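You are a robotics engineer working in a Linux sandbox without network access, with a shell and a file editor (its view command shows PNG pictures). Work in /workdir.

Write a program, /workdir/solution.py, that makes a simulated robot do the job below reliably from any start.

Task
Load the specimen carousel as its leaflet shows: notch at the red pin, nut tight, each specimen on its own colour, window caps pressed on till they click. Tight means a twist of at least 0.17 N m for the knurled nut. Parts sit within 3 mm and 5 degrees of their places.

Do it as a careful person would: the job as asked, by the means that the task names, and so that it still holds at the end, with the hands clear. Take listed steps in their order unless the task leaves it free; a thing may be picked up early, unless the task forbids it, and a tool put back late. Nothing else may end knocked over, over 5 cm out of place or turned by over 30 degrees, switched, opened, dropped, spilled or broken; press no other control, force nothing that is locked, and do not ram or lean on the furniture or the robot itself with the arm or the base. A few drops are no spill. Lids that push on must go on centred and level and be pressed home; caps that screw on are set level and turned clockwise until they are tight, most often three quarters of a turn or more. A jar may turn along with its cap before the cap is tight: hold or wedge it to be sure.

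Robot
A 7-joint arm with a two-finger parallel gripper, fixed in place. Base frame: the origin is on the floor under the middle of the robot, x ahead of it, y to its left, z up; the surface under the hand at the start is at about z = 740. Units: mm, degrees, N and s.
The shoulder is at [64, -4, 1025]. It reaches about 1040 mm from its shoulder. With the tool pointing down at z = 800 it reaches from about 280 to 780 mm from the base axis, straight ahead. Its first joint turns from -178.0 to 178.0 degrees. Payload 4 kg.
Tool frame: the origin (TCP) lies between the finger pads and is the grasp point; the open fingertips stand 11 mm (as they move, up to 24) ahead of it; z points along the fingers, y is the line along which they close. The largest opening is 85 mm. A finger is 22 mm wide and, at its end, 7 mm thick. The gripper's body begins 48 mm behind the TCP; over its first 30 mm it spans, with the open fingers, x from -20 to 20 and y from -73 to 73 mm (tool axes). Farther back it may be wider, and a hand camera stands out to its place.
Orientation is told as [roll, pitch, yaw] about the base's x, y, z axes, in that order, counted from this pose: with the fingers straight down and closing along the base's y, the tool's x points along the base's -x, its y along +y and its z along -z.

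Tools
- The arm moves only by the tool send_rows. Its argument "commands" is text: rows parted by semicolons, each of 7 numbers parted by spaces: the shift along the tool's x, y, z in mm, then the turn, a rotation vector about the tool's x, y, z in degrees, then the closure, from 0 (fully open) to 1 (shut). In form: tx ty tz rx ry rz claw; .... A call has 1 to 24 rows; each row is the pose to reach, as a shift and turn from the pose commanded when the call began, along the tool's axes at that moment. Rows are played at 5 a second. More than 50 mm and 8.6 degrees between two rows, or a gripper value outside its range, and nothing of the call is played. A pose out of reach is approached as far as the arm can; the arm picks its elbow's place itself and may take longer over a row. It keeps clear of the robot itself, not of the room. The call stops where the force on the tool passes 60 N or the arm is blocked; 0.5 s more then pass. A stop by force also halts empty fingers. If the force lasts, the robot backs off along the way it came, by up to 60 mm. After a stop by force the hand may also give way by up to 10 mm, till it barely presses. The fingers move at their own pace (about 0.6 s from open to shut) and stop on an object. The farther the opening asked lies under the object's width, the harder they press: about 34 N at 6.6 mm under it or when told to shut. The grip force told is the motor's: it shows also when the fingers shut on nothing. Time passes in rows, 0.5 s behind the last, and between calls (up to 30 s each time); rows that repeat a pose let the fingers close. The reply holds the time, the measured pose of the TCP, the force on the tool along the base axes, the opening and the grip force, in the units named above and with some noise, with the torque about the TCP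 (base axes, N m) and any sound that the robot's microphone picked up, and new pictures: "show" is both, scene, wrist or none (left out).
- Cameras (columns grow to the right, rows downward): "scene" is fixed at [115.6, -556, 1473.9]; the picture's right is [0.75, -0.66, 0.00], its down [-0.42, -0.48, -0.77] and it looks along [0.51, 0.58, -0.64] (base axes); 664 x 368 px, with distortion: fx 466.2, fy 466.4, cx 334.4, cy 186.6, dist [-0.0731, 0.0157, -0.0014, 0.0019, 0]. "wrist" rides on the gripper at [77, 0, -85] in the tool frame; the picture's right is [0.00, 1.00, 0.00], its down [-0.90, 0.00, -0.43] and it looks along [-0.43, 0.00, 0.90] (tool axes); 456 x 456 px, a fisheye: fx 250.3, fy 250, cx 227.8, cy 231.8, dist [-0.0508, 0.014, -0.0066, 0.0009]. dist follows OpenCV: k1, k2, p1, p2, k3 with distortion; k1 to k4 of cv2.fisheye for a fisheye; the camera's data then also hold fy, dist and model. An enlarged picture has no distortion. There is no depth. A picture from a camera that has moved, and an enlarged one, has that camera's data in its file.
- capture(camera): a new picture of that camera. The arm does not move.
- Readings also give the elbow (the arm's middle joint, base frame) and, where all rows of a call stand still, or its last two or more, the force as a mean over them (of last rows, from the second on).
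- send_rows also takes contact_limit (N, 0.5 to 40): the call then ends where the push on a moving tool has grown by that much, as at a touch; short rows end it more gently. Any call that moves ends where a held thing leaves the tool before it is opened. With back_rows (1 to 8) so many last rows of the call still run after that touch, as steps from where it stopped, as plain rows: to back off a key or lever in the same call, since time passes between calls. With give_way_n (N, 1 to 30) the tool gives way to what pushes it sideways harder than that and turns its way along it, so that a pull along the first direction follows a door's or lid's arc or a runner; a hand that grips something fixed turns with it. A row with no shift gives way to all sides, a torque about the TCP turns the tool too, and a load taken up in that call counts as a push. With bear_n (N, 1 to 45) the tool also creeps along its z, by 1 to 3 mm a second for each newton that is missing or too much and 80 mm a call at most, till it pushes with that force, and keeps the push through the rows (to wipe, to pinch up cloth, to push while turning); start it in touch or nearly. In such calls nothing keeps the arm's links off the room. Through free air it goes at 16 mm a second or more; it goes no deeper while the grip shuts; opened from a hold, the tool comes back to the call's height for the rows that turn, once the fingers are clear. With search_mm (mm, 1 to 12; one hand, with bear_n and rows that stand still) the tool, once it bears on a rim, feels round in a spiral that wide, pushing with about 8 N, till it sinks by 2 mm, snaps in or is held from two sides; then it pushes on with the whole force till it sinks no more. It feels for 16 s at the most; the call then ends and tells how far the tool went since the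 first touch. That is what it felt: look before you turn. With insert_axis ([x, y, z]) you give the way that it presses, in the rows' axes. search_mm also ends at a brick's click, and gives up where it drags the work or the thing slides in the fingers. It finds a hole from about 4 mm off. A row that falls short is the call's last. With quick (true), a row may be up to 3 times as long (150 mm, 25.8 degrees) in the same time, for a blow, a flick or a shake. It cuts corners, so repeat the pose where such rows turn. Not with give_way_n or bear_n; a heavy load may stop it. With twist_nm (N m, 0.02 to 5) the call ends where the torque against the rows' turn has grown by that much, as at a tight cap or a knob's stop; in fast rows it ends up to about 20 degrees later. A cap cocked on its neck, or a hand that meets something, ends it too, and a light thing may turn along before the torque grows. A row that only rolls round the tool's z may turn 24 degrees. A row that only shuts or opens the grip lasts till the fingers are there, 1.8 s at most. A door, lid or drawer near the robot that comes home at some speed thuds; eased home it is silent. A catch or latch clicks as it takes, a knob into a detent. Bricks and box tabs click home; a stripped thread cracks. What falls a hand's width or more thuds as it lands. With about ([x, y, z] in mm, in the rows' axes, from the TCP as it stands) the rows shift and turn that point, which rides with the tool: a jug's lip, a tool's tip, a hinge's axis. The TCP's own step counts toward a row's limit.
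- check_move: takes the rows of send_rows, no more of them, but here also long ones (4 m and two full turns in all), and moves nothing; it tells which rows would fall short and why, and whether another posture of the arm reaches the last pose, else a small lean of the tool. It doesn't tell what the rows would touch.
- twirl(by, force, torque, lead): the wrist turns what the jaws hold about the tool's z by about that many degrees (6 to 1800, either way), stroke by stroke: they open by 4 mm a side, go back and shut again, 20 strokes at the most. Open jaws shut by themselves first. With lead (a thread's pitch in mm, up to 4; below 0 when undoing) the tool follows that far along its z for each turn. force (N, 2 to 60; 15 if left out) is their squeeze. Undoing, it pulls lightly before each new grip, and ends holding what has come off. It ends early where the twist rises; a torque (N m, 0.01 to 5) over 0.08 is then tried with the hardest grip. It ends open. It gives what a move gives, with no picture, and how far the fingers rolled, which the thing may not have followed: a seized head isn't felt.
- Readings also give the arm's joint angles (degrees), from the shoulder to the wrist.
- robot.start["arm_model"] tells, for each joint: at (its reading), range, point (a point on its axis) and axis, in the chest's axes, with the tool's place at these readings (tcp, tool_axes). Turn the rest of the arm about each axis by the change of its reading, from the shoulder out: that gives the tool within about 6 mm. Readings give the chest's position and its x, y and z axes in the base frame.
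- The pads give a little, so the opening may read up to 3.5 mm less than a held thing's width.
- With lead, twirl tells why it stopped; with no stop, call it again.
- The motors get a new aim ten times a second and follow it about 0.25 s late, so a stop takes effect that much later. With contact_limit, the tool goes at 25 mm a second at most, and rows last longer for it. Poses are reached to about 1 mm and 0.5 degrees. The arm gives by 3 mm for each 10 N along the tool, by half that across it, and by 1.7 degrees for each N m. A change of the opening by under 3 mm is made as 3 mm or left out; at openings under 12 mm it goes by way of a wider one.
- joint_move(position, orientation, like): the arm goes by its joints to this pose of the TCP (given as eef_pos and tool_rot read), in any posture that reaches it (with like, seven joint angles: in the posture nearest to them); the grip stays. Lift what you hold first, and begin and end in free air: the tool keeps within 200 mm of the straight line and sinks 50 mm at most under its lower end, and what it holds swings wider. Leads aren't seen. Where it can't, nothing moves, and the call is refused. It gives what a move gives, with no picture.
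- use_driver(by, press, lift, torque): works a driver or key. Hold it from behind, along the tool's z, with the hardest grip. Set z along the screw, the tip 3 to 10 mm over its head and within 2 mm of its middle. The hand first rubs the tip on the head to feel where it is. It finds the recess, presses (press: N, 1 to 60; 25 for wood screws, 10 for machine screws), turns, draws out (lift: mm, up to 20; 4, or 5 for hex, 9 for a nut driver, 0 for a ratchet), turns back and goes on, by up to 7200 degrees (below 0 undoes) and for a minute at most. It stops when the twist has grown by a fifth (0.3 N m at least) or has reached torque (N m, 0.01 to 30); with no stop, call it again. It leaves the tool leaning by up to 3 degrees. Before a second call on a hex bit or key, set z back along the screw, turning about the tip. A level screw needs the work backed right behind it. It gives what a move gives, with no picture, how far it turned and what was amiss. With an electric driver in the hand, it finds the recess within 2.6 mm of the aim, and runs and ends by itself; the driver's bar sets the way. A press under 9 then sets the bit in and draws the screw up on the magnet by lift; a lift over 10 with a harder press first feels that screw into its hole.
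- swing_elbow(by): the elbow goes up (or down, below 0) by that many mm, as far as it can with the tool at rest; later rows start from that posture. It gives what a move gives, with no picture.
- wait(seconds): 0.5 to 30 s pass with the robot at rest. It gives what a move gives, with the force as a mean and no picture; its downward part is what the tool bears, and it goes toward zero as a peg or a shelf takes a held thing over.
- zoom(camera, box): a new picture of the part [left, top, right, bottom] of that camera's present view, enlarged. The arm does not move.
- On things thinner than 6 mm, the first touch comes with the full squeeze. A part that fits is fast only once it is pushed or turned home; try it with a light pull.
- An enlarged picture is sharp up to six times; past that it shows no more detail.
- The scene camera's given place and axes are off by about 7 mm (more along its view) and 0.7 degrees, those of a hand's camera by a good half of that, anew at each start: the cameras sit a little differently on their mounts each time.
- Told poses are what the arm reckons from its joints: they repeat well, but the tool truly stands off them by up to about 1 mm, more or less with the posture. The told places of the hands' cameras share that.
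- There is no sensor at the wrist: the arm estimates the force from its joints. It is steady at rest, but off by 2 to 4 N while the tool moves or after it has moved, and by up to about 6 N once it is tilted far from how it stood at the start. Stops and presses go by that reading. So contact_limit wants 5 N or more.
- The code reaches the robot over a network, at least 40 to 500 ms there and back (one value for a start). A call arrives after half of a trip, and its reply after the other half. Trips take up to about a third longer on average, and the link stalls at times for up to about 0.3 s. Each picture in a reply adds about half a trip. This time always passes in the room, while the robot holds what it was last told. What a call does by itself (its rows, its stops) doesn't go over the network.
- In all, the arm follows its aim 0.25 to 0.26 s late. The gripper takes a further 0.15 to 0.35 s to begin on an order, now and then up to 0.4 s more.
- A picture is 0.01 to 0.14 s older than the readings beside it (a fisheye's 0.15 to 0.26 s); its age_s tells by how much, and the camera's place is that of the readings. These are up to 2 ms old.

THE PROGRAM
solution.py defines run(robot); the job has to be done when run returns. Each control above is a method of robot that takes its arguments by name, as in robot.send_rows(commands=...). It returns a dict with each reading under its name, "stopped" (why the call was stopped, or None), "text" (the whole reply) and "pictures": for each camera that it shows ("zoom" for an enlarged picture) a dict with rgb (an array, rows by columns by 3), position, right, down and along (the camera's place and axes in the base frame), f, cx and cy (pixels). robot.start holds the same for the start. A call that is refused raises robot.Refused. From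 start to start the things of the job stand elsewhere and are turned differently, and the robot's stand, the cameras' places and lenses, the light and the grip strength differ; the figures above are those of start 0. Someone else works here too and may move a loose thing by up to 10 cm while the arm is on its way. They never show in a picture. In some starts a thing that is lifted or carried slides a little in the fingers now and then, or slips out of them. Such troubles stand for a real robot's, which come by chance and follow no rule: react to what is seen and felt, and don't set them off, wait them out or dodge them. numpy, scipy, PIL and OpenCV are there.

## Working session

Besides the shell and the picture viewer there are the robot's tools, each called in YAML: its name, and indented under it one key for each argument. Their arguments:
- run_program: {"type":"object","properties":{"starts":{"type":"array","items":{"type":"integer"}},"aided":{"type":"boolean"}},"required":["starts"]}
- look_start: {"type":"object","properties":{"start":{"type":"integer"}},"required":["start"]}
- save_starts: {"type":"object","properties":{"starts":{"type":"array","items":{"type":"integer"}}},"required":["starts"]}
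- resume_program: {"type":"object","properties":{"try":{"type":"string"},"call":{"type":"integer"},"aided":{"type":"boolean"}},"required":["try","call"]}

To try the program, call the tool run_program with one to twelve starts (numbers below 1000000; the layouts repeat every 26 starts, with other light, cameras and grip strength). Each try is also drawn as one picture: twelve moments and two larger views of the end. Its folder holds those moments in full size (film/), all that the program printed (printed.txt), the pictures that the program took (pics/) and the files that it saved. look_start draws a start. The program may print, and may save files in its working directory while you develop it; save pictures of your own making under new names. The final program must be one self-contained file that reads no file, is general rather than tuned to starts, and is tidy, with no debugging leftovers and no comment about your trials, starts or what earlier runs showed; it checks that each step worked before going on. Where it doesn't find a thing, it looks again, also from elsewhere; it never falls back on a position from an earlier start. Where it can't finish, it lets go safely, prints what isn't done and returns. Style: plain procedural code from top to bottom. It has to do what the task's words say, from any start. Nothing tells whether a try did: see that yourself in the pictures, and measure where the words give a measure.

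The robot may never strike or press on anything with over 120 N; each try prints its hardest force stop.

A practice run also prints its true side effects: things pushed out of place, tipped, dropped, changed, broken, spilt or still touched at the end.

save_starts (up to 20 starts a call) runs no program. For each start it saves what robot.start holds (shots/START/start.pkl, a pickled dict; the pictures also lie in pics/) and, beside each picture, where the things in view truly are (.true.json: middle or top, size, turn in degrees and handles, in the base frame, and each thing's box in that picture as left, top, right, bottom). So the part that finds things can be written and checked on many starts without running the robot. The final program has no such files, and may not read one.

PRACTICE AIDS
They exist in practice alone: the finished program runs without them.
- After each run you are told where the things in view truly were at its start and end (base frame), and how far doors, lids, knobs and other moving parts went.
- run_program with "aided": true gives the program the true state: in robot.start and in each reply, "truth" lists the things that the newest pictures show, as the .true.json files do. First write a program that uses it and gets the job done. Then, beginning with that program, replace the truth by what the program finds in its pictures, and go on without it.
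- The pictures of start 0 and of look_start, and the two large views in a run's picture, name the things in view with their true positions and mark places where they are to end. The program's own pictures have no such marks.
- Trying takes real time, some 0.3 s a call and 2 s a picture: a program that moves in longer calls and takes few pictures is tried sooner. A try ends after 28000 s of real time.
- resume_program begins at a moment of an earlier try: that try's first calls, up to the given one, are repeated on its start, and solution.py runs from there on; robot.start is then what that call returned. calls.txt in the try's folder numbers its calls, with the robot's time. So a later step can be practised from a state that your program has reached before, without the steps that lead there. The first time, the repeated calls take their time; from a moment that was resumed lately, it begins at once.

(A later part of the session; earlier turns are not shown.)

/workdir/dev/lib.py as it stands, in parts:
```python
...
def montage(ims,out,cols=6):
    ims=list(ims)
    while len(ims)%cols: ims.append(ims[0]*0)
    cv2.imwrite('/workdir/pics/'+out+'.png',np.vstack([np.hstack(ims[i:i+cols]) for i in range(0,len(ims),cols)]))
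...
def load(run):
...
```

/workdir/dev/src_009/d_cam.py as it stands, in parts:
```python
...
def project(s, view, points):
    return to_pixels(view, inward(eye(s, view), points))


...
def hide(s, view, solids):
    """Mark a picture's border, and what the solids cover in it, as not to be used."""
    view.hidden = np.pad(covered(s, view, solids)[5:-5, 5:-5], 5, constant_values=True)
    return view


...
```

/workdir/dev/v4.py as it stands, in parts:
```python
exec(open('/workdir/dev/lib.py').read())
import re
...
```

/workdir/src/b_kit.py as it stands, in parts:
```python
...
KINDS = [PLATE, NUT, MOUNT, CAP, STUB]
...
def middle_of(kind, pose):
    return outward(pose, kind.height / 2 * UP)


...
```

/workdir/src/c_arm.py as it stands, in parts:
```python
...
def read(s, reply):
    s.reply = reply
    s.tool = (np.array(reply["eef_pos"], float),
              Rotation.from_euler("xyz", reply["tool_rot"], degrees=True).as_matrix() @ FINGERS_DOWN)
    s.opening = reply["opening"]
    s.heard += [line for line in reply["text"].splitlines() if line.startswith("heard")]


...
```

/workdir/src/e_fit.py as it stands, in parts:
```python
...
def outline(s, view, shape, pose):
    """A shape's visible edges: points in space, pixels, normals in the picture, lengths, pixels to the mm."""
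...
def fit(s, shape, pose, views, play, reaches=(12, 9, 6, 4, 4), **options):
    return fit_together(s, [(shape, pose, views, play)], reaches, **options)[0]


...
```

run_program:
  starts: [0,3,6,7,9,12]
  aided: true

```text
start 0: the program ran to its end; ended at 1037 s after 418 calls; force stops 0; side effects: none; picture: runs/011_start0/film.png
truly, at the start (base frame, mm): carousel plate middle [704.0, 265.0, 762.0], turned -65.0 degrees; polished mount middle [538.0, 178.0, 761.0], turned 94.0 degrees; polished mount middle [585.0, 197.0, 761.0], turned 151.0 degrees; polished mount middle [577.0, 305.0, 761.0], turned -90.0 degrees; tall stub middle [589.0, -298.0, 749.0], turned 36.0 degrees; tall stub middle [745.0, 52.0, 761.0], turned 23.0 degrees; tall stub middle [508.0, -190.0, 749.0], turned 45.0 degrees; tall stub middle [626.0, -146.0, 761.0], turned -4.0 degrees; tall stub middle [504.0, -227.0, 749.0], turned -170.0 degrees; tall stub middle [723.0, -62.0, 761.0], turned 18.0 degrees; knurled nut middle [746.0, 96.0, 760.0], turned -159.0 degrees; window cap middle [770.0, 0.0, 762.0], turned 66.0 degrees; window cap middle [752.0, -138.0, 762.0], turned 79.0 degrees; window cap middle [727.0, -205.0, 762.0], turned -90.0 degrees
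truly, at the end (base frame, mm): carousel plate middle [653.0, 49.0, 790.0], turned -90.0 degrees; polished mount middle [613.0, 49.0, 794.0], turned 78.0 degrees; polished mount middle [672.0, 14.0, 794.0], turned 127.0 degrees; polished mount middle [673.0, 84.0, 794.0], turned -116.0 degrees; tall stub middle [619.0, 15.0, 795.0], turned -25.0 degrees; tall stub middle [640.0, 3.0, 795.0], turned 10.0 degrees; tall stub middle [694.0, 38.0, 795.0], turned -50.0 degrees; tall stub middle [694.0, 60.0, 795.0], turned -105.0 degrees; tall stub middle [640.0, 95.0, 795.0], turned -161.0 degrees; tall stub middle [619.0, 83.0, 795.0], turned 81.0 degrees; knurled nut middle [652.0, 49.0, 809.0], turned 176.0 degrees; window cap middle [673.0, 84.0, 795.0], turned -10.0 degrees; window cap middle [673.0, 14.0, 795.0], turned 154.0 degrees; window cap middle [613.0, 49.0, 795.0], turned -26.0 degrees; loading stand middle [652.0, 49.0, 781.0], turned -90.0 degrees; carousel kit board middle [652.0, 50.0, 750.0], turned -90.0 degrees
The carousel is loaded.
t=1037 485:search(mount); 606:row 4: left ; 682:search(stub); 919:find_again(stub); 967:find_again(stub); 1008:search(stub)

start 3: the program ran to its end; ended at 872 s after 390 calls; force stops 0; side effects: none; picture: runs/011_start3/film.png
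truly, at the start (base frame, mm): carousel plate middle [704.0, 265.0, 762.0], turned -65.0 degrees; polished mount middle [577.0, 240.0, 761.0], turned -90.0 degrees; polished mount middle [577.0, 175.0, 761.0], turned -90.0 degrees; polished mount middle [489.0, 185.0, 752.0], turned -95.0 degrees; tall stub middle [604.0, -246.0, 761.0], turned -13.0 degrees; tall stub middle [820.0, 109.0, 749.0], turned 153.0 degrees; tall stub middle [546.0, -131.0, 761.0], turned 1.0 degrees; tall stub middle [463.0, -175.0, 749.0], turned -73.0 degrees; tall stub middle [611.0, -151.0, 761.0], turned 72.0 degrees; tall stub middle [802.0, -71.0, 749.0], turned -73.0 degrees; knurled nut middle [714.0, 125.0, 760.0], turned -30.0 degrees; window cap middle [774.0, -9.0, 762.0], turned 25.0 degrees; window cap middle [751.0, -120.0, 762.0], turned 27.0 degrees; window cap middle [752.0, -271.0, 757.0], turned -163.0 degrees
truly, at the end (base frame, mm): carousel plate middle [653.0, 50.0, 790.0], turned -90.0 degrees; polished mount middle [613.0, 51.0, 794.0], turned -111.0 degrees; polished mount middle [673.0, 15.0, 794.0], turned -116.0 degrees; polished mount middle [673.0, 85.0, 794.0], turned 39.0 degrees; tall stub middle [619.0, 17.0, 795.0], turned -49.0 degrees; tall stub middle [640.0, 4.0, 795.0], turned 142.0 degrees; tall stub middle [694.0, 39.0, 795.0], turned 36.0 degrees; tall stub middle [694.0, 62.0, 795.0], turned -84.0 degrees; tall stub middle [641.0, 97.0, 795.0], turned 86.0 degrees; tall stub middle [619.0, 84.0, 795.0], turned -25.0 degrees; knurled nut middle [652.0, 50.0, 809.0], turned -76.0 degrees; window cap middle [673.0, 85.0, 795.0], turned -44.0 degrees; window cap middle [673.0, 16.0, 795.0], turned 102.0 degrees; window cap middle [613.0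, 50.0, 795.0], turned 81.0 degrees; loading stand middle [652.0, 50.0, 781.0], turned -90.0 degrees; carousel kit board middle [652.0, 50.0, 750.0], turned -90.0 degrees
The carousel is loaded.
t=872 508:find_again(mount); 566:row 4: left ; 608:row 4: left ; 644:find_again(cap)

start 6: the program ran to its end; ended at 846 s after 367 calls; force stops 0; side effects: none; picture: runs/011_start6/film.png
truly, at the start (base frame, mm): carousel plate middle [704.0, 315.0, 762.0], turned -65.0 degrees; polished mount middle [498.0, 320.0, 749.0], turned -167.0 degrees; polished mount middle [528.0, 227.0, 761.0], turned -16.0 degrees; polished mount middle [573.0, 240.0, 761.0], turned 171.0 degrees; tall stub middle [593.0, -86.0, 761.0], turned -113.0 degrees; tall stub middle [758.0, 101.0, 761.0], turned -84.0 degrees; tall stub middle [480.0, -175.0, 749.0], turned 42.0 degrees; tall stub middle [546.0, -183.0, 761.0], turned -146.0 degrees; tall stub middle [634.0, -183.0, 761.0], turned -54.0 degrees; tall stub middle [826.0, 128.0, 749.0], turned 150.0 degrees; knurled nut middle [664.0, 189.0, 760.0], turned -112.0 degrees; window cap middle [706.0, 13.0, 762.0], turned 67.0 degrees; window cap middle [761.0, -80.0, 762.0], turned -35.0 degrees; window cap middle [764.0, -223.0, 757.0], turned -90.0 degrees
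truly, at the end (base frame, mm): carousel plate middle [652.0, 99.0, 790.0], turned -91.0 degrees; polished mount middle [612.0, 100.0, 794.0], turned -165.0 degrees; polished mount middle [672.0, 64.0, 794.0], turned -45.0 degrees; polished mount middle [673.0, 134.0, 794.0], turned 176.0 degrees; tall stub middle [618.0, 66.0, 795.0], turned -163.0 degrees; tall stub middle [639.0, 53.0, 795.0], turned -95.0 degrees; tall stub middle [693.0, 88.0, 795.0], turned 121.0 degrees; tall stub middle [694.0, 110.0, 795.0], turned -161.0 degrees; tall stub middle [640.0, 146.0, 795.0], turned -35.0 degrees; tall stub middle [619.0, 134.0, 795.0], turned -160.0 degrees; knurled nut middle [652.0, 100.0, 809.0], turned -169.0 degrees; window cap middle [672.0, 65.0, 795.0], turned 141.0 degrees; window cap middle [672.0, 134.0, 795.0], turned -100.0 degrees; window cap middle [612.0, 100.0, 795.0], turned -114.0 degrees; loading stand middle [652.0, 100.0, 781.0], turned -90.0 degrees; carousel kit board middle [652.0, 100.0, 750.0], turned -90.0 degrees
The carousel is loaded.
t=846 448:search(mount); 482:search(mount); 525:row 4: left ; 566:row 4: left ; 603:find_again(cap); 635:row 4: left ; 665:search(stub); 787:search(stub); 818:search(stub)

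start 7: the program ran to its end; ended at 1504 s after 622 calls; force stops 0; side effects: none; picture: runs/011_start7/film.png
truly, at the start (base frame, mm): carousel plate middle [685.0, -310.0, 762.0], turned -110.0 degrees; polished mount middle [578.0, -238.0, 761.0], turned -135.0 degrees; polished mount middle [528.0, -248.0, 761.0], turned 54.0 degrees; polished mount middle [624.0, -192.0, 761.0], turned -135.0 degrees; tall stub middle [214.0, -580.0, 761.0], turned -102.0 degrees; tall stub middle [470.0, -542.0, 761.0], turned 74.0 degrees; tall stub middle [221.0, -633.0, 749.0], turned -74.0 degrees; tall stub middle [273.0, -601.0, 761.0], turned -56.0 degrees; tall stub middle [321.0, -478.0, 761.0], turned -110.0 degrees; tall stub middle [581.0, -512.0, 761.0], turned -25.0 degrees; knurled nut middle [635.0, -430.0, 760.0], turned 163.0 degrees; window cap middle [511.0, -561.0, 762.0], turned -119.0 degrees; window cap middle [434.0, -597.0, 762.0], turned -45.0 degrees; window cap middle [319.0, -702.0, 757.0], turned -123.0 degrees; loading stand middle [496.0, -426.0, 781.0], turned -135.0 degrees; carousel kit board middle [496.0, -426.0, 750.0], turned -135.0 degrees
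truly, at the end (base frame, mm): carousel plate middle [497.0, -426.0, 790.0], turned -136.0 degrees; polished mount middle [469.0, -397.0, 794.0], turned -156.0 degrees; polished mount middle [486.0, -465.0, 794.0], turned 33.0 degrees; polished mount middle [536.0, -417.0, 794.0], turned -157.0 degrees; tall stub middle [449.0, -426.0, 795.0], turned -134.0 degrees; tall stub middle [455.0, -450.0, 795.0], turned 76.0 degrees; tall stub middle [518.0, -464.0, 795.0], turned 164.0 degrees; tall stub middle [534.0, -448.0, 795.0], turned -68.0 degrees; tall stub middle [522.0, -385.0, 795.0], turned -97.0 degrees; tall stub middle [498.0, -379.0, 795.0], turned 34.0 degrees; knurled nut middle [497.0, -426.0, 809.0], turned -140.0 degrees; window cap middle [536.0, -417.0, 795.0], turned -175.0 degrees; window cap middle [486.0, -465.0, 795.0], turned 37.0 degrees; window cap middle [469.0, -398.0, 795.0], turned -147.0 degrees; loading stand middle [497.0, -426.0, 781.0], turned -135.0 degrees; carousel kit board middle [496.0, -426.0, 750.0], turned -135.0 degrees
The carousel is loaded.
t=1504 210:row 9: left ; 210:put(nut); 253:find_again(nut); 329:find_again(nut); 774:has_room(cap); 774:put(cap); 785:set_aside(); 812:find_again(cap); 850:row 4: left ; 884:search(stub); 910:row 4: left ; 910:pick(stub); 947:find_again(stub); 1002:search(stub); 1068:search(stub); 1118:heard: thud | row 10: left; the com; 1118:put(stub); 1205:find_again(stub); 1242:row 7: left ; 1242:put(stub); 1324:find_again(stub); 1389:find_again(stub); 1442:search(stub); 1450:find_again(stub)

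start 9: the program ran to its end; ended at 527 s after 233 calls; force stops 0; side effects: none; picture: runs/011_start9/film.png
truly, at the start (base frame, mm): carousel plate middle [704.0, 215.0, 762.0], turned -65.0 degrees; polished mount middle [502.0, 224.0, 749.0], turned 10.0 degrees; polished mount middle [577.0, 125.0, 761.0], turned -90.0 degrees; polished mount middle [577.0, 255.0, 761.0], turned -90.0 degrees; tall stub middle [469.0, -199.0, 746.0], turned 57.0 degrees; tall stub middle [658.0, -97.0, 761.0], turned -41.0 degrees; tall stub middle [532.0, -283.0, 761.0], turned -146.0 degrees; tall stub middle [479.0, -222.0, 749.0], turned -1.0 degrees; tall stub middle [633.0, -220.0, 761.0], turned -11.0 degrees; tall stub middle [797.0, 108.0, 749.0], turned -127.0 degrees; knurled nut middle [665.0, 95.0, 760.0], turned 93.0 degrees; window cap middle [751.0, -42.0, 762.0], turned -169.0 degrees; window cap middle [727.0, -185.0, 762.0], turned -90.0 degrees; window cap middle [716.0, -255.0, 762.0], turned -27.0 degrees; loading stand middle [652.0, 0.0, 781.0], turned -90.0 degrees; carousel kit board middle [652.0, 0.0, 750.0], turned -90.0 degrees
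truly, at the end (base frame, mm): carousel plate middle [652.0, 0.0, 790.0], turned -90.0 degrees; polished mount middle [502.0, 224.0, 749.0], turned 10.0 degrees; polished mount middle [577.0, 125.0, 761.0], turned -90.0 degrees; polished mount middle [577.0, 255.0, 761.0], turned -90.0 degrees; tall stub middle [469.0, -199.0, 746.0], turned 57.0 degrees; tall stub middle [658.0, -97.0, 761.0], turned -41.0 degrees; tall stub middle [532.0, -283.0, 761.0], turned -146.0 degrees; tall stub middle [479.0, -222.0, 749.0], turned -1.0 degrees; tall stub middle [633.0, -220.0, 761.0], turned -11.0 degrees; tall stub middle [797.0, 108.0, 749.0], turned -127.0 degrees; knurled nut middle [674.0, -8.0, 793.0], turned -6.0 degrees; window cap middle [751.0, -42.0, 762.0], turned -169.0 degrees; window cap middle [727.0, -185.0, 762.0], turned -90.0 degrees; window cap middle [716.0, -255.0, 762.0], turned -27.0 degrees; loading stand middle [652.0, 0.0, 781.0], turned -90.0 degrees; carousel kit board middle [652.0, 0.0, 750.0], turned -90.0 degrees
Not done: a nut is not in its seat, and the steps after it are left out
t=527 272:tighten(nut); 295:looks_home(nut); 295:confirm(nut nut); 510:find_again(nut)

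start 12: the program ran to its end; ended at 1351 s after 552 calls; force stops 0; side effects: none; picture: runs/011_start12/film.png
truly, at the start (base frame, mm): carousel plate middle [754.0, 265.0, 762.0], turned -65.0 degrees; polished mount middle [543.0, 179.0, 752.0], turned 91.0 degrees; polished mount middle [627.0, 175.0, 761.0], turned -90.0 degrees; polished mount middle [627.0, 305.0, 761.0], turned -90.0 degrees; tall stub middle [584.0, -144.0, 761.0], turned -64.0 degrees; tall stub middle [826.0, 80.0, 761.0], turned -156.0 degrees; tall stub middle [520.0, -141.0, 749.0], turned 115.0 degrees; tall stub middle [583.0, -116.0, 761.0], turned 6.0 degrees; tall stub middle [537.0, -106.0, 749.0], turned -47.0 degrees; tall stub middle [569.0, -78.0, 761.0], turned -145.0 degrees; knurled nut middle [697.0, 148.0, 760.0], turned 149.0 degrees; window cap middle [777.0, -102.0, 762.0], turned -77.0 degrees; window cap middle [759.0, -166.0, 762.0], turned 110.0 degrees; window cap middle [782.0, -231.0, 762.0], turned 169.0 degrees
truly, at the end (base frame, mm): carousel plate middle [702.0, 49.0, 790.0], turned -90.0 degrees; polished mount middle [662.0, 49.0, 794.0], turned 105.0 degrees; polished mount middle [723.0, 15.0, 794.0], turned -110.0 degrees; polished mount middle [721.0, 84.0, 794.0], turned -82.0 degrees; tall stub middle [669.0, 15.0, 795.0], turned -112.0 degrees; tall stub middle [690.0, 3.0, 795.0], turned -161.0 degrees; tall stub middle [744.0, 38.0, 795.0], turned -170.0 degrees; tall stub middle [744.0, 61.0, 795.0], turned 27.0 degrees; tall stub middle [689.0, 96.0, 795.0], turned -27.0 degrees; tall stub middle [668.0, 83.0, 795.0], turned 58.0 degrees; knurled nut middle [702.0, 49.0, 809.0], turned 116.0 degrees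; window cap middle [722.0, 84.0, 795.0], turned -40.0 degrees; window cap middle [662.0, 49.0, 795.0], turned -179.0 degrees; window cap middle [722.0, 15.0, 795.0], turned -96.0 degrees; loading stand middle [702.0, 49.0, 781.0], turned -90.0 degrees; carousel kit board middle [702.0, 50.0, 750.0], turned -90.0 degrees
The carousel is loaded.
t=1351 568:row 11: left; 568:put(mount); 609:find_again(mount); 702:find_again(mount); 763:find_again(mount); 790:search(mount); 856:find_again(mount); 922:row 4: left ; 966:row 4: left ; 1013:row 4: left ; 1138:search(stub); 1228:find_again(stub); 1277:find_again(stub); 1317:search(stub)
```

```bash
cd /workdir; grep -n "plan" runs/011_start9/trace.txt | head -3 | cut -c1-50; awk '$1>165' runs/011_start9/trace.txt | cut -c1-300 | grep -v "match" | head -70
```

```text
39:  167.8 plan 2.2 goal(final=True entry=31.0 dro
63:  211.8 plan 1.1 goal(final=True entry=3.0 drop
277:  509.7 plan 60.0 None
  167.8   = <stub orange 0.16 b[-121.6 -282.3    0. ] tilt 0.0@173 err[ 0.1  0.2 -0. ] ttilt 0> (inspect) 
  167.8 = None (take_stock) 18cpu
  167.8 plan 2.2 goal(final=True entry=31.0 drop=0.0 b[-1.4  0.7 28. ] tilt 0.0@145) pitch 0 inhand [ 0.   0.  20.8] j [18. 65.  0. 44.  0. 71.  1.] [ 0. 51.  0. 71.  0. 58. -5.]
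  167.8 carry  <plate steel 0.06 b[ 50.4 215.6   0. ] tilt 0.0@-166 err[ 0.6 -0.1  0.5] ttilt 0> seat(plate steel) ([ 0.   0.  35.8] lean 0) ([652.5   0.1 780. ] lean 180) goal(final=True entry=31.0 drop=0.0 b[-1.4  0.7 28. ] tilt 0.0@145)
  167.8   pick  <plate steel 0.06 b[ 50.4 215.6   0. ] tilt 0.0@-166 err[ 0.6 -0.1  0.5] ttilt 0> ([ 0.   0.  35.8] lean 0)
  173.8     #84 send_rows {'contact_limit': 10} p [703.9, 215.7, 799.4] F [-0.2, -0.5, -0.2] open 31.6 q [15, 65, -11, 43, 11, 73, -3] 
  176.3     #85 send_rows {'contact_limit': 8} p [704.5, 214.5, 787.7] F [-0.7, -0.8, 0.4] open 31.6 q [15, 66, -11, 44, 10, 71, -3] 
  181.4   = True (pick) 
  181.4   put  ([652.5   0.1 780. ] lean 180) goal(final=True entry=31.0 drop=0.0 b[-1.4  0.7 28. ] tilt 0.0@145)
  185.0     measure_hold 
  185.0     = v89 (measure_hold) 
  185.0     hold shift [0.11, -0.46, 0.26] turn [-0.   0.5  0.2] share 0.85  err[0.  0.7 0.4] ttilt 0
  185.0     has_room  ([653.   -0.4 816.5] lean 0) -> True  
  185.0     insert  ([652.5   0.1 780. ] lean 180) goal(final=True entry=31.0 drop=0.0 b[-1.4  0.7 28. ] tilt 0.0@145)
  187.6       #91 send_rows {'contact_limit': 7} p [653.3, -0.3, 816.3] F [-2.1, -0.7, -0.1] open 21.6 q [-4, 52, -8, 70, 7, 59, -9] 
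  193.4       #92 send_rows {'contact_limit': 7} p [653.3, -0.3, 816.2] F [-3.1, -0.7, 2.8] open 21.6 q [-4, 51, -8, 70, 7, 59, -9] 
  195.6     = True (insert) 
  195.6   = True (put) 
  198.7   confirm  <plate steel 0.06 b[-1.4  0.7 28. ] tilt 0.0@145 err[0.5 0.1 0.5] ttilt 0> seat(plate steel)
  211.8     looks_home  seat(plate steel) [v97 v99 v101] -> True  
  211.8     carousel shift [0.4, -0.15, 0.09] yaw -0.25 at [ 0.4 -0.1 28.1] share 7052 0.95
  211.8     read_seats  [v97 v99 v101] -> [seat(nut brass) seat(mount red) seat(mount black) seat(mount green) seat(cap brass) seat(cap brass) seat(cap brass) seat(stub purple) seat(stub orange) seat(stub white) seat(stub brown) seat(stub yellow) seat(stub blue)]  
  211.8   = True (confirm) 
  211.8 = None (carry) 
  211.8 plan 1.1 goal(final=True entry=3.0 drop=0.0 b[-1.   0.5 56.1] tilt 0.0@141) pitch 0 inhand [ 0.   0.  16.7] j [ 9. 56.  0. 67.  0. 57. 11.] [-0. 49.  0. 70.  0. 61. -0.]
  211.8 carry  <nut brass 0.05 b[11.3 95.4  0. ] tilt 0.0@13 err[ 0.3 -0.2 -0. ] ttilt 0> seat(nut brass) ([ 0.   0.  27.7] lean 0) ([652.9  -0.1 808.1] lean 180) goal(final=True entry=3.0 drop=0.0 b[-1.   0.5 56.1] tilt 0.0@141)
  211.8   pick  <nut brass 0.05 b[11.3 95.4  0. ] tilt 0.0@13 err[ 0.3 -0.2 -0. ] ttilt 0> ([ 0.   0.  27.7] lean 0)
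  216.5     #104 send_rows {'contact_limit': 10} p [664.7, 94.9, 791.2] F [-1.5, -0.7, 0.6] open 34.4 q [4, 56, -10, 66, 10, 59, 5] 
  218.9     #105 send_rows {'contact_limit': 8} p [665.9, 95.3, 780.5] F [-0.8, 0.6, -0.2] open 34.4 q [4, 56, -10, 67, 10, 57, 5] 
  224.4   = True (pick) 
  224.4   put  ([652.9  -0.1 808.1] lean 180) goal(final=True entry=3.0 drop=0.0 b[-1.   0.5 56.1] tilt 0.0@141)
  227.4     measure_hold 
  227.4     = v109 (measure_hold) 
  227.4     hold shift [-2.05, -0.46, 2.15] turn [-0.  -3.6 -0.1] share 0.97  err[-1.7  0.8 -2.4] ttilt 0
  227.4     carousel shift [-0.19, 0.04, -0.09] yaw -0.04 at [ 0.2 -0.1 28. ] share 1017 0.95
  227.4     has_room  ([654.   -0.5 839.1] lean 4) -> True  
  227.4     insert  ([652.8  -0.  808. ] lean 180) goal(final=True entry=3.0 drop=0.0 b[-1.   0.5 56.1] tilt 0.0@141)
  229.6       #111 send_rows {'contact_limit': 7} p [653.8, -0.5, 840.1] F [-1.1, -0.9, 4.7] open 24.8 q [-4, 47, -7, 75, 7, 55, -5] 
  232.8     = True (insert) 
  232.8   = True (put) 
  232.8   tighten 
  232.8     #113 twirl {'by': 1800, 'force': 15, 'torque': 0.25, 'lead': 1.0} p [653.8, 0.2, 837.5] F [-1.3, -0.9, -1.2] open 0.0 q [-2, 47, -3, 75, 3, 55, -12] fingers rolled: 190.0 | strokes: 2 | stopped: the grip shut on nothing
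  255.8     #114 twirl {'by': 1800, 'force': 15, 'torque': 0.25, 'lead': 1.0} p [653.8, 0.3, 837.5] F [-1.3, -1.0, -1.1] open 0.0 q [-2, 47, -3, 75, 3, 55, -12] fingers rolled: 0.0 | strokes: 0 | stopped: the jaws are shut, and hold nothing
  258.1     #115 twirl {'by': 1800, 'force': 15, 'torque': 0.25, 'lead': 1.0} p [653.8, 0.3, 837.5] F [-1.3, -0.9, -1.1] open 0.0 q [-2, 47, -3, 75, 3, 55, -12] fingers rolled: 0.0 | strokes: 0 | stopped: the jaws are shut, and hold nothing
  260.5     #116 twirl {'by': 1800, 'force': 15, 'torque': 0.25, 'lead': 1.0} p [653.8, 0.3, 837.5] F [-1.2, -1.0, -1.1] open 0.0 q [-2, 47, -3, 75, 3, 55, -12] fingers rolled: 0.0 | strokes: 0 | stopped: the jaws are shut, and hold nothing
  262.9     #117 twirl {'by': 1800, 'force': 15, 'torque': 0.25, 'lead': 1.0} p [653.8, 0.3, 837.5] F [-1.2, -1.0, -1.2] open 0.0 q [-2, 47, -3, 75, 3, 55, -12] fingers rolled: 0.0 | strokes: 0 | stopped: the jaws are shut, and hold nothing
  265.3     #118 twirl {'by': 1800, 'force': 15, 'torque': 0.25, 'lead': 1.0} p [653.8, 0.3, 837.5] F [-1.3, -1.1, -1.0] open 0.0 q [-2, 47, -3, 75, 3, 55, -12] fingers rolled: 0.0 | strokes: 0 | stopped: the jaws are shut, and hold nothing
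  267.7     #119 twirl {'by': 1800, 'force': 15, 'torque': 0.25, 'lead': 1.0} p [653.8, 0.3, 837.5] F [-1.3, -1.0, -1.1] open 0.0 q [-2, 47, -3, 75, 3, 55, -12] fingers rolled: 0.0 | strokes: 0 | stopped: the jaws are shut, and hold nothing
  270.1     #120 twirl {'by': 1800, 'force': 15, 'torque': 0.25, 'lead': 1.0} p [653.8, 0.3, 837.5] F [-1.3, -1.0, -1.1] open 0.0 q [-2, 47, -3, 75, 3, 55, -12] fingers rolled: 0.0 | strokes: 0 | stopped: the jaws are shut, and hold nothing
  272.5   = False (tighten) 
  276.0   confirm  <nut brass 0.05 b[-1.   0.5 56.1] tilt 0.0@141 err[-21.1   7.9  23.1] ttilt 180> seat(nut brass)
  277.9       #124 joint_move  p [453.9, -0.6, 1040.1] F [-0.4, -0.3, -1.0] open 28.8 q [-3, 6, -3, 102, 1, 62, 0] 
  281.1     swing_to  ([ 454.    -0.4 1040. ] lean 10) -> True  
  294.6     looks_home  seat(nut brass) [v126 v128 v130] -> False  
  294.6   = False (confirm) 
  294.6   find_again  <nut brass 0.05 b[-1.2  0.6 49. ] tilt 0.0@139 err[-21.2   8.   16. ] ttilt 180> False
  294.6     inspect  [nut] [652.8  -0.  809. ]
  301.2     = None (inspect) 
  301.2     survey  [[-130 0] [-130 250] [70 250] [70 0] [70 -250] [-130 -250]]
  321.1     = [v136 v138 v140 v142 v144 v146] (survey) 
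  321.1     take_stock  [v136 v138 v140 v142 v144 v146]
  321.1       find_spots  [v136 v138 v140 v142 v144 v146] [<plate steel 0.06 b[-1.2  0.6 28. ] tilt 0.0@139 err[ 0.8 -0.   0.5] ttilt 0>] -> [[19.64 [752.2 -42.8 758. ]] [17.88 [ 728.4 -184.   758. ]] [17.48 [ 717.1 -254.8  758. ]] [14.81 [578.  253.6 758. ]] [14.18 [657.1 -76.4 758. ]] [13.40 [577.
  321.1       inspect  [nut] [652.2  73.4 761. ]
  329.6       = None (inspect) 
  329.6       inspect  [nut] [699.  -55.7 761. ]
  338.1       = None (inspect) 
  338.1       inspect  [nut] [616.8 -61.9 761. ]
  344.6       = None (inspect) 
  344.6       inspect  [nut] [657.1 -76.4 761. ]
  350.9       = None (inspect) 
```

View /workdir/runs/011_start9/film.png

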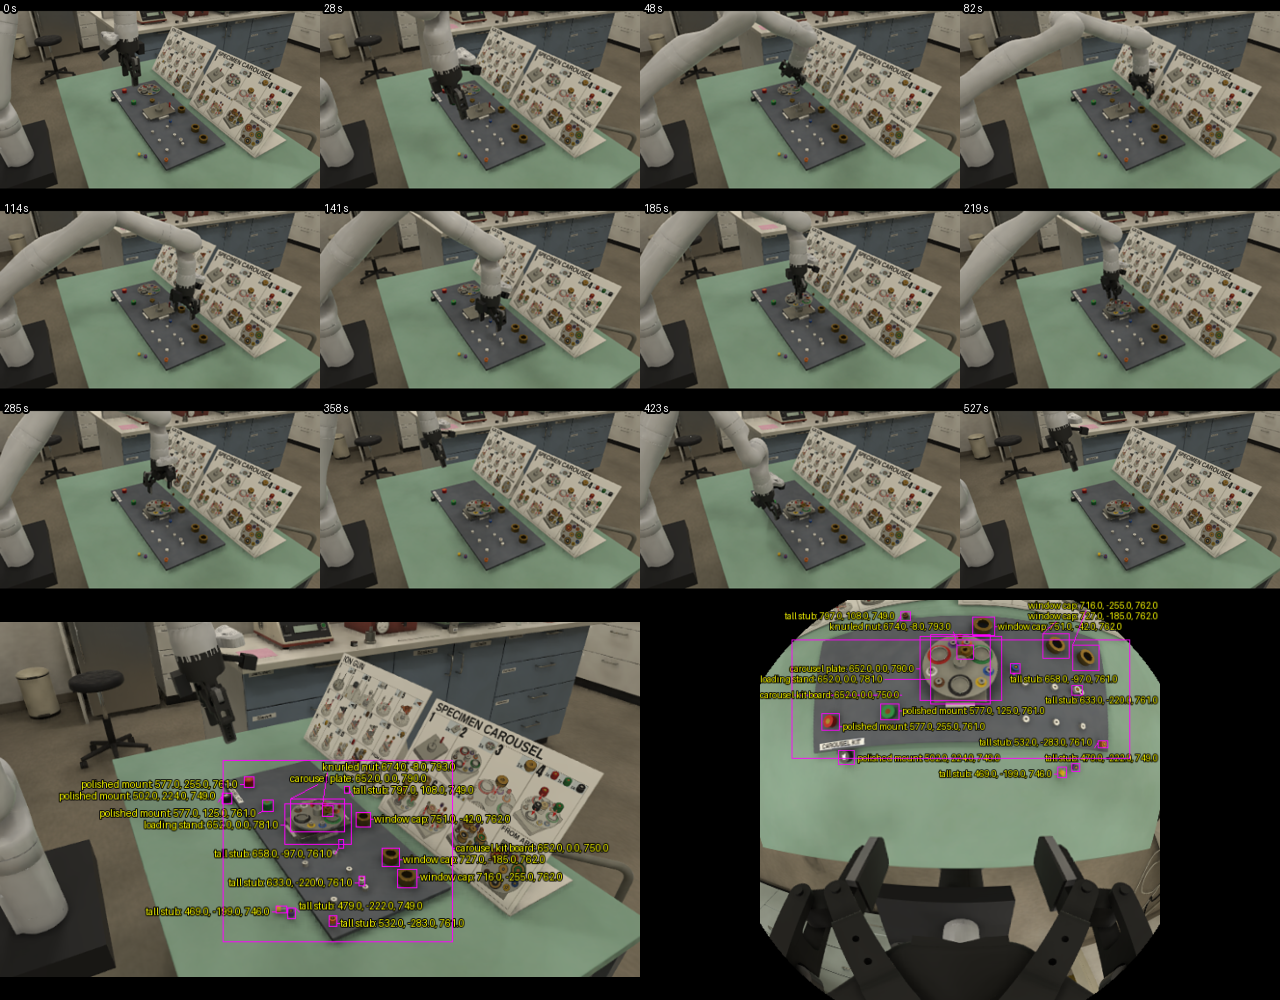

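```bash
cd /workdir && for r in 0 3 6 7 12; do echo == $r; awk '/ carry  </{k=$3" "$4} /= v[0-9]+ \(measure_hold/{v=$3} /hold shift/{$2="";$3=""; print k, v, $0}' runs/011_start$r/trace.txt | cut -c1-130; done
```

```text
== 0
<plate steel v89 165.8   [0.26, 0.5, 0.12] turn [-0. 0.7 0. ] share 0.85 err[-0.8 -0.7 -0.2] ttilt 1
<nut brass v109 205.7   [-0.55, 0.49, 0.01] turn [-0. 0. 0.] share 0.95 err[-0.1 0.2 0.4] ttilt 1
<mount red v134 443.1   [0.1, 0.46, 0.01] turn [-0. -0. -0.] share 0.96 err[-0.6 0. -0. ] ttilt 0
<mount green v151 472.5   [0.16, 0.08, 0.02] turn [-0. -0. -0.] share 0.95 err[0.2 0.1 0.1] ttilt 0
<mount black v168 508.7   [-0.52, 0.35, 0.01] turn [-0. -0. 0.] share 0.85 err[-0.8 -0.4 0.1] ttilt 0
<cap brass v185 538.8   [0.18, -0.12, 0.01] turn [ 0. -0.1 0. ] share 0.91 err[ 0.1 -0.7 -0.4] ttilt 1
<cap brass v206 585.7   [-0.4, 0.13, 0.01] turn [-0. -0.1 -0. ] share 0.92 err[ 0.2 -0.3 0.1] ttilt 0
<cap brass v228 628.9   [-0.21, -0.04, 0.0] turn [-0. -0.1 0. ] share 0.91 err[-0.5 -0.3 -0.3] ttilt 1
<stub purple v250 674.7   [-1.16, 0.29, 2.27] turn [-0. -1.4 0. ] share 0.94 err[-1.7 1.3 -2.2] ttilt 0
<stub orange v267 715.5   [0.27, 0.01, 0.01] turn [ 0. -0. 0.] share 0.90 err[ 0.1 0.3 -0.2] ttilt 3
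<stub white v284 746.0   [-0.56, 0.27, -0.0] turn [-0. 0. 0.] share 0.96 err[-1. -0.7 -0.5] ttilt 0
<stub brown v301 776.6   [-1.9, 0.02, 2.11] turn [ 0. -1. 0.] share 0.86 err[-0.7 -2. -2.2] ttilt 2
<stub blue v318 806.1   [0.07, 0.37, 0.0] turn [ 0. -0. 0.] share 0.93 err[-0.8 -0.3 0.2] ttilt 0
<stub white v335 848.9   [-1.79, -0.22, 2.5] turn [ 0. 3.9 -1. ] share 0.93 err[-0.3 2.8 -0.2] ttilt 89
<stub yellow v380 945.4   [-0.97, 0.23, -0.0] turn [0. 0. 1.2] share 0.87 err[-0.2 -0.6 0.2] ttilt 90
<stub yellow v402 999.3   [-2.95, -0.75, 4.78] turn [ 0.2 -1.8 1.7] share 0.92 err[ 4.6 3.4 -1.7] ttilt 0
== 3
<plate steel v93 150.0   [-0.73, -0.76, 0.05] turn [ 0. 0.3 -0. ] share 0.88 err[-1. 0.3 0. ] ttilt 0
<nut brass v113 185.5   [-0.34, -0.76, 0.01] turn [-0. 0. 0.] share 0.95 err[-1. 0.2 -0. ] ttilt 0
<mount green v138 417.8   [-0.64, -0.61, 0.01] turn [-0. -0. -0.] share 0.96 err[-0.7 0. 0.1] ttilt 0
<mount black v155 444.4   [-0.33, -0.91, 0.01] turn [-0. -0. -0.] share 0.91 err[-0.7 0.3 0.2] ttilt 0
<mount red v173 496.4   [-0.85, -0.43, 0.0] turn [0. 0. 0.] share 0.98 err[ 0.1 0.3 -1.3] ttilt 0
<mount red v190 520.5   [-0.33, -0.46, 0.01] turn [-0. 0. 0.] share 0.96 err[ 0.1 0.2 -0.6] ttilt 0
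<cap brass v207 546.6   [-0.59, -0.0, 0.01] turn [-0. -0.1 -0. ] share 0.90 err[-0.2 0. -0.3] ttilt 1
<cap brass v228 587.8   [1.02, -0.83, 0.01] turn [-0. -0.1 -0. ] share 0.92 err[-0.8 -0. 0.5] ttilt 0
<cap brass v250 630.5   [-0.56, -0.77, 0.01] turn [ 0. 0. -0.1] share 0.97 err[-0.2 -0. -0.2] ttilt 0
<cap brass v267 657.8   [-1.22, -0.25, 0.01] turn [-0. -0. -0.] share 0.93 err[-0.5 0.2 -0.4] ttilt 0
<stub purple v289 697.3   [-0.18, -0.36, 0.0] turn [-0. -0. -0.] share 0.89 err[-0.2 -0.1 0.2] ttilt 0
<stub orange v306 727.4   [0.28, -0.54, 0.0] turn [-0. -0. -0.] share 0.96 err[-0. -0.1 -0.3] ttilt 0
<stub white v323 756.7   [0.34, -0.47, 0.0] turn [-0. 0. 0.] share 0.96 err[-0.4 0.5 -0.4] ttilt 2
<stub brown v340 783.3   [0.47, -0.9, 0.0] turn [ 0. -0. -0.6] share 0.90 err[-0.6 0. -0.5] ttilt 3
<stub yellow v357 812.2   [0.15, 0.06, 0.0] turn [-0. -0. -0.] share 0.96 err[-0.7 0.4 -0.2] ttilt 0
<stub blue v374 839.5   [0.27, -0.92, 0.0] turn [ 0. -0. -0.3] share 0.94 err[-0.4 -0.2 0.5] ttilt 1
== 6
<plate steel v89 140.7   [-0.25, -0.82, 0.0] turn [ 0. 0.5 -0.7] share 0.85 err[ 0.2 0.6 -0.9] ttilt 1
<nut brass v109 175.5   [0.04, -0.47, 0.01] turn [-0. -0. 0.] share 0.93 err[0.3 0.9 0.5] ttilt 1
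<mount red v133 408.1   [0.62, -0.28, 0.02] turn [-0. -0. -0.] share 0.95 err[0.9 1.3 0.5] ttilt 1
<mount green v150 433.7   [-1.74, -0.47, 1.78] turn [-0. -0.4 -0. ] share 0.97 err[-1.3 1. -1.4] ttilt 1
<mount black v167 469.2   [-1.62, -0.23, 2.15] turn [-0. 4.3 0.1] share 0.97 err[-1.2 -0.1 -1.7] ttilt 1
<cap brass v184 505.3   [-0.65, -0.45, 0.02] turn [-0. -0.1 -0. ] share 0.91 err[ 0. 1.1 -0.2] ttilt 0
<cap brass v206 546.1   [-0.18, 0.12, 0.01] turn [-0. -0.1 -0. ] share 0.91 err[-0.1 0.7 -0.6] ttilt 0
<cap brass v228 589.3   [-0.41, -0.43, 0.01] turn [ 0. 0. -0.2] share 0.96 err[-0.7 0.3 -0.2] ttilt 0
<cap brass v245 616.5   [0.02, -0.03, 0.01] turn [-0. -0.1 -0. ] share 0.93 err[-0.3 1.4 0.5] ttilt 0
<stub purple v267 655.2   [-1.82, -0.32, 2.55] turn [-0. -0.9 -0. ] share 0.96 err[-2.5 1.6 -3. ] ttilt 0
<stub orange v284 692.7   [0.65, 0.36, 0.01] turn [ 0. -0. 0.] share 0.92 err[-0.4 0.3 -0.5] ttilt 1
<stub white v301 721.4   [0.15, -0.46, 0.0] turn [-0. 0. 0.] share 0.96 err[-0.1 0.7 -0.4] ttilt 1
<stub brown v318 747.9   [0.79, -0.42, 0.01] turn [ 0. -0. 0.1] share 0.85 err[-0. 0.7 0.6] ttilt 1
<stub yellow v334 774.5   [-2.42, -0.23, 2.42] turn [ 0. -1.4 0. ] share 0.96 err[-0.8 2.2 -2.4] ttilt 0
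<stub blue v351 808.5   [-2.25, -0.59, 2.7] turn [-0. -0.3 -0. ] share 0.94 err[-2.1 1.4 -2.9] ttilt 4
== 7
<plate steel v90 167.6   [0.23, 0.28, 0.01] turn [-0. 0. 0.4] share 0.85 err[ 0. -0.6 -0.6] ttilt 0
<nut brass v141 279.1   [-0.57, -0.07, -0.01] turn [ 0. -0. -0.5] share 0.94 err[ 0.1 0.9 -0.2] ttilt 90
<nut brass v178 342.8   [0.42, 0.84, 0.01] turn [-0. 0. 0.] share 0.94 err[-0.8 -0.3 -0. ] ttilt 1
<mount red v203 582.6   [0.06, 0.9, 0.01] turn [-0. -0. -0.] share 0.96 err[-0.6 -0.3 -0.1] ttilt 1
<mount green v220 612.8   [-0.1, 0.87, 0.01] turn [ 0. -0. 0.] share 0.95 err[-0.8 -0.3 -0.3] ttilt 0
<mount black v237 644.3   [0.82, 0.75, 0.02] turn [-0. -0. -0.] share 0.92 err[-0.2 -0.9 0.2] ttilt 1
<cap brass v254 675.0   [0.24, 0.01, 0.01] turn [-0. -0. -0.] share 0.91 err[ 0.2 -0.3 -0.1] ttilt 1
<cap brass v276 723.0   [-2.15, 0.45, -0.02] turn [-0. -0.1 -0. ] share 0.89 err[-0.1 -0.9 -0.9] ttilt 1
<cap brass v298 773.7   [2.12, 0.76, -0.16] turn [ 0. 7.6 -0.3] share 0.90 err[ 0.1 -0.5 -1.3] ttilt 1
<cap brass v300 776.7   [-0.23, -0.11, -0.0] turn [-0. -0. 0.1] share 0.91 err[ 0. -0.8 -0.9] ttilt 1
<cap brass v329 828.2   [-0.2, 0.76, 0.01] turn [-0. -0.1 -0. ] share 0.91 err[ 0. -0.4 -0.2] ttilt 0
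<stub purple v351 873.8   [-1.65, 0.64, 2.76] turn [ 0. -0.9 0.1] share 0.94 err[-1.6 1.9 -3.4] ttilt 4
<stub white v394 963.2   [-0.14, 0.61, -0.0] turn [ 0. 0. -0.] share 0.94 err[-0.7 -0.2 0.2] ttilt 1
<stub brown v411 995.0   [-1.94, 0.84, 1.35] turn [-0. -1. 0.3] share 0.97 err[-1.6 -0.7 -1.8] ttilt 0
<stub yellow v428 1029.3   [-1.36, 0.29, 2.14] turn [-0. -2.6 -0. ] share 0.96 err[ 0.7 1.7 -2.1] ttilt 0
<stub blue v445 1059.8   [-1.92, 0.57, 2.53] turn [ 0. -0.2 0. ] share 0.93 err[-2.5 1. -2.9] ttilt 4
<stub orange v568 1367.0   [-2.99, 0.83, 3.38] turn [-0. -0.3 0.3] share 0.84 err[-2.8 0.2 -3.1] ttilt 90
<stub orange v589 1432.1   [-1.36, 0.82, 2.27] turn [-0.1 -0.9 -0.5] share 0.96 err[-2.6 0.3 -0.9] ttilt 0
<stub orange v606 1466.3   [-1.41, 0.83, -0.0] turn [ 0. -0. 0.] share 0.96 err[-1.6 -0.6 -0.9] ttilt 0
== 12
<plate steel v157 288.8   [0.12, 0.19, 0.02] turn [-0. 0.4 0.4] share 0.86 err[-0.6 0.3 -0.5] ttilt 1
<nut brass v177 329.0   [0.04, 0.24, 0.01] turn [-0. 0. 0.] share 0.95 err[-1.2 0.1 -0. ] ttilt 0
<mount green v233 625.4   [0.05, 0.32, 0.01] turn [-0. -0. -0.] share 0.97 err[-0.4 -0.4 0.1] ttilt 0
<mount red v251 677.3   [0.41, 0.17, 0.02] turn [-0. 0. -0.6] share 0.97 err[0.4 0.2 0.3] ttilt 90
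<mount red v274 748.2   [-0.75, 0.32, -0.02] turn [-0. 0. -0.5] share 0.97 err[-0.2 -0.7 -1.6] ttilt 0
<mount red v291 777.5   [0.05, 0.1, 0.01] turn [-0. -0. -0.] share 0.96 err[-0.8 0. 0.2] ttilt 0
<mount black v308 839.9   [0.92, 0.22, 0.0] turn [ 0. 0. -1.5] share 0.90 err[1.1 0.4 0.1] ttilt 1
<mount black v325 871.1   [0.09, 0.39, 0.01] turn [-0. -0. -0.] share 0.92 err[-0.2 -0.2 0.1] ttilt 0
<cap brass v342 901.2   [-0.66, 0.22, -0.01] turn [ 0. -0. 0.6] share 0.93 err[-1. -0. 0.3] ttilt 0
<cap brass v364 945.6   [-0.64, 0.15, 0.0] turn [ 0. -0.1 0. ] share 0.89 err[-0.5 -0.5 0.1] ttilt 1
<cap brass v386 990.5   [-0.56, -0.42, 0.01] turn [ 0. -0. -0.6] share 0.94 err[-0.1 -0. -0.2] ttilt 0
<stub purple v408 1034.6   [-0.62, -0.08, 0.0] turn [ 0. -0. 0.] share 0.88 err[-1. 1.1 -0. ] ttilt 1
<stub orange v424 1068.4   [-0.55, -0.36, 0.0] turn [ 0. 0. -0.] share 0.88 err[-1.2 -0.8 0.2] ttilt 0
<stub white v441 1099.2   [0.1, 0.92, -0.0] turn [ 0. 0. -0.] share 0.90 err[-0.6 -0.1 0.1] ttilt 3
<stub yellow v458 1128.1   [-1.62, 0.42, 1.91] turn [ 0. -2.5 -0. ] share 0.93 err[-77.5 -21.2 17. ] ttilt 0
<stub blue v475 1160.5   [0.15, 0.35, 0.01] turn [-0. -0. 0.6] share 0.89 err[-0.6 -0. 0.2] ttilt 1
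<stub white v492 1200.9   [-1.67, 0.36, 2.4] turn [ 0. -0. -0.6] share 0.93 err[-0.5 3.3 0.5] ttilt 90
<stub brown v513 1254.6   [-1.97, 0.23, 2.26] turn [-0. 3.4 0. ] share 0.86 err[-2.8 -1.1 -2.8] ttilt 90
<stub brown v535 1305.5   [-3.12, -0.45, 5.31] turn [ 0.1 -1.2 0.7] share 0.93 err[ 4.1 -4.5 -1.2] ttilt 0
```

```bash
cd /workdir && cat > dev/v5.py <<'E'
exec(open('/workdir/dev/lib.py').read())
K={k.name:k for k in KINDS}
ims=[]
for r,ns in ((9,[109]),(6,[351,150,267]),(7,[351,445,276,298]),(0,[402])):
    s=load(f'011_start{r}')
    for n in ns:
        v=s.views[n]; name,p0,p1=v.held; k=K[name]; hide(s,v,[])
        t=fit(s,k.shape,p0,[v],[0.7,0.6,0.05,0,0.1,2],span=4,axes=v.tool[1])
        c=project(s,v,middle_of(k,t)); h=int(v.f[0]/130*(k.radius+7))
        im=cv2.resize(v.rgb[:,:,::-1],None,fx=2,fy=2,interpolation=cv2.INTER_CUBIC)
        im=np.uint8(255*(im/255.)**0.7)
        for x,y in np.round((outline(s,v,k.shape,t)[1]+.5)*2-.5).astype(int): cv2.circle(im,(x,y),1,(255,255,0),-1)
        im=cv2.getRectSubPix(im,(4*h,4*h),(c[0]*2,c[1]*2)); im=cv2.resize(im,(420,420),interpolation=cv2.INTER_AREA)
        cv2.putText(im,f'{r}:{n}',(3,14),0,0.5,(0,255,255),1); ims.append(im)
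print(v.rgb.shape,v.f)
montage(ims,'hold',3)
E
python dev/v5.py
```

```text
(456, 456, 3) [668.3 668.3]
```

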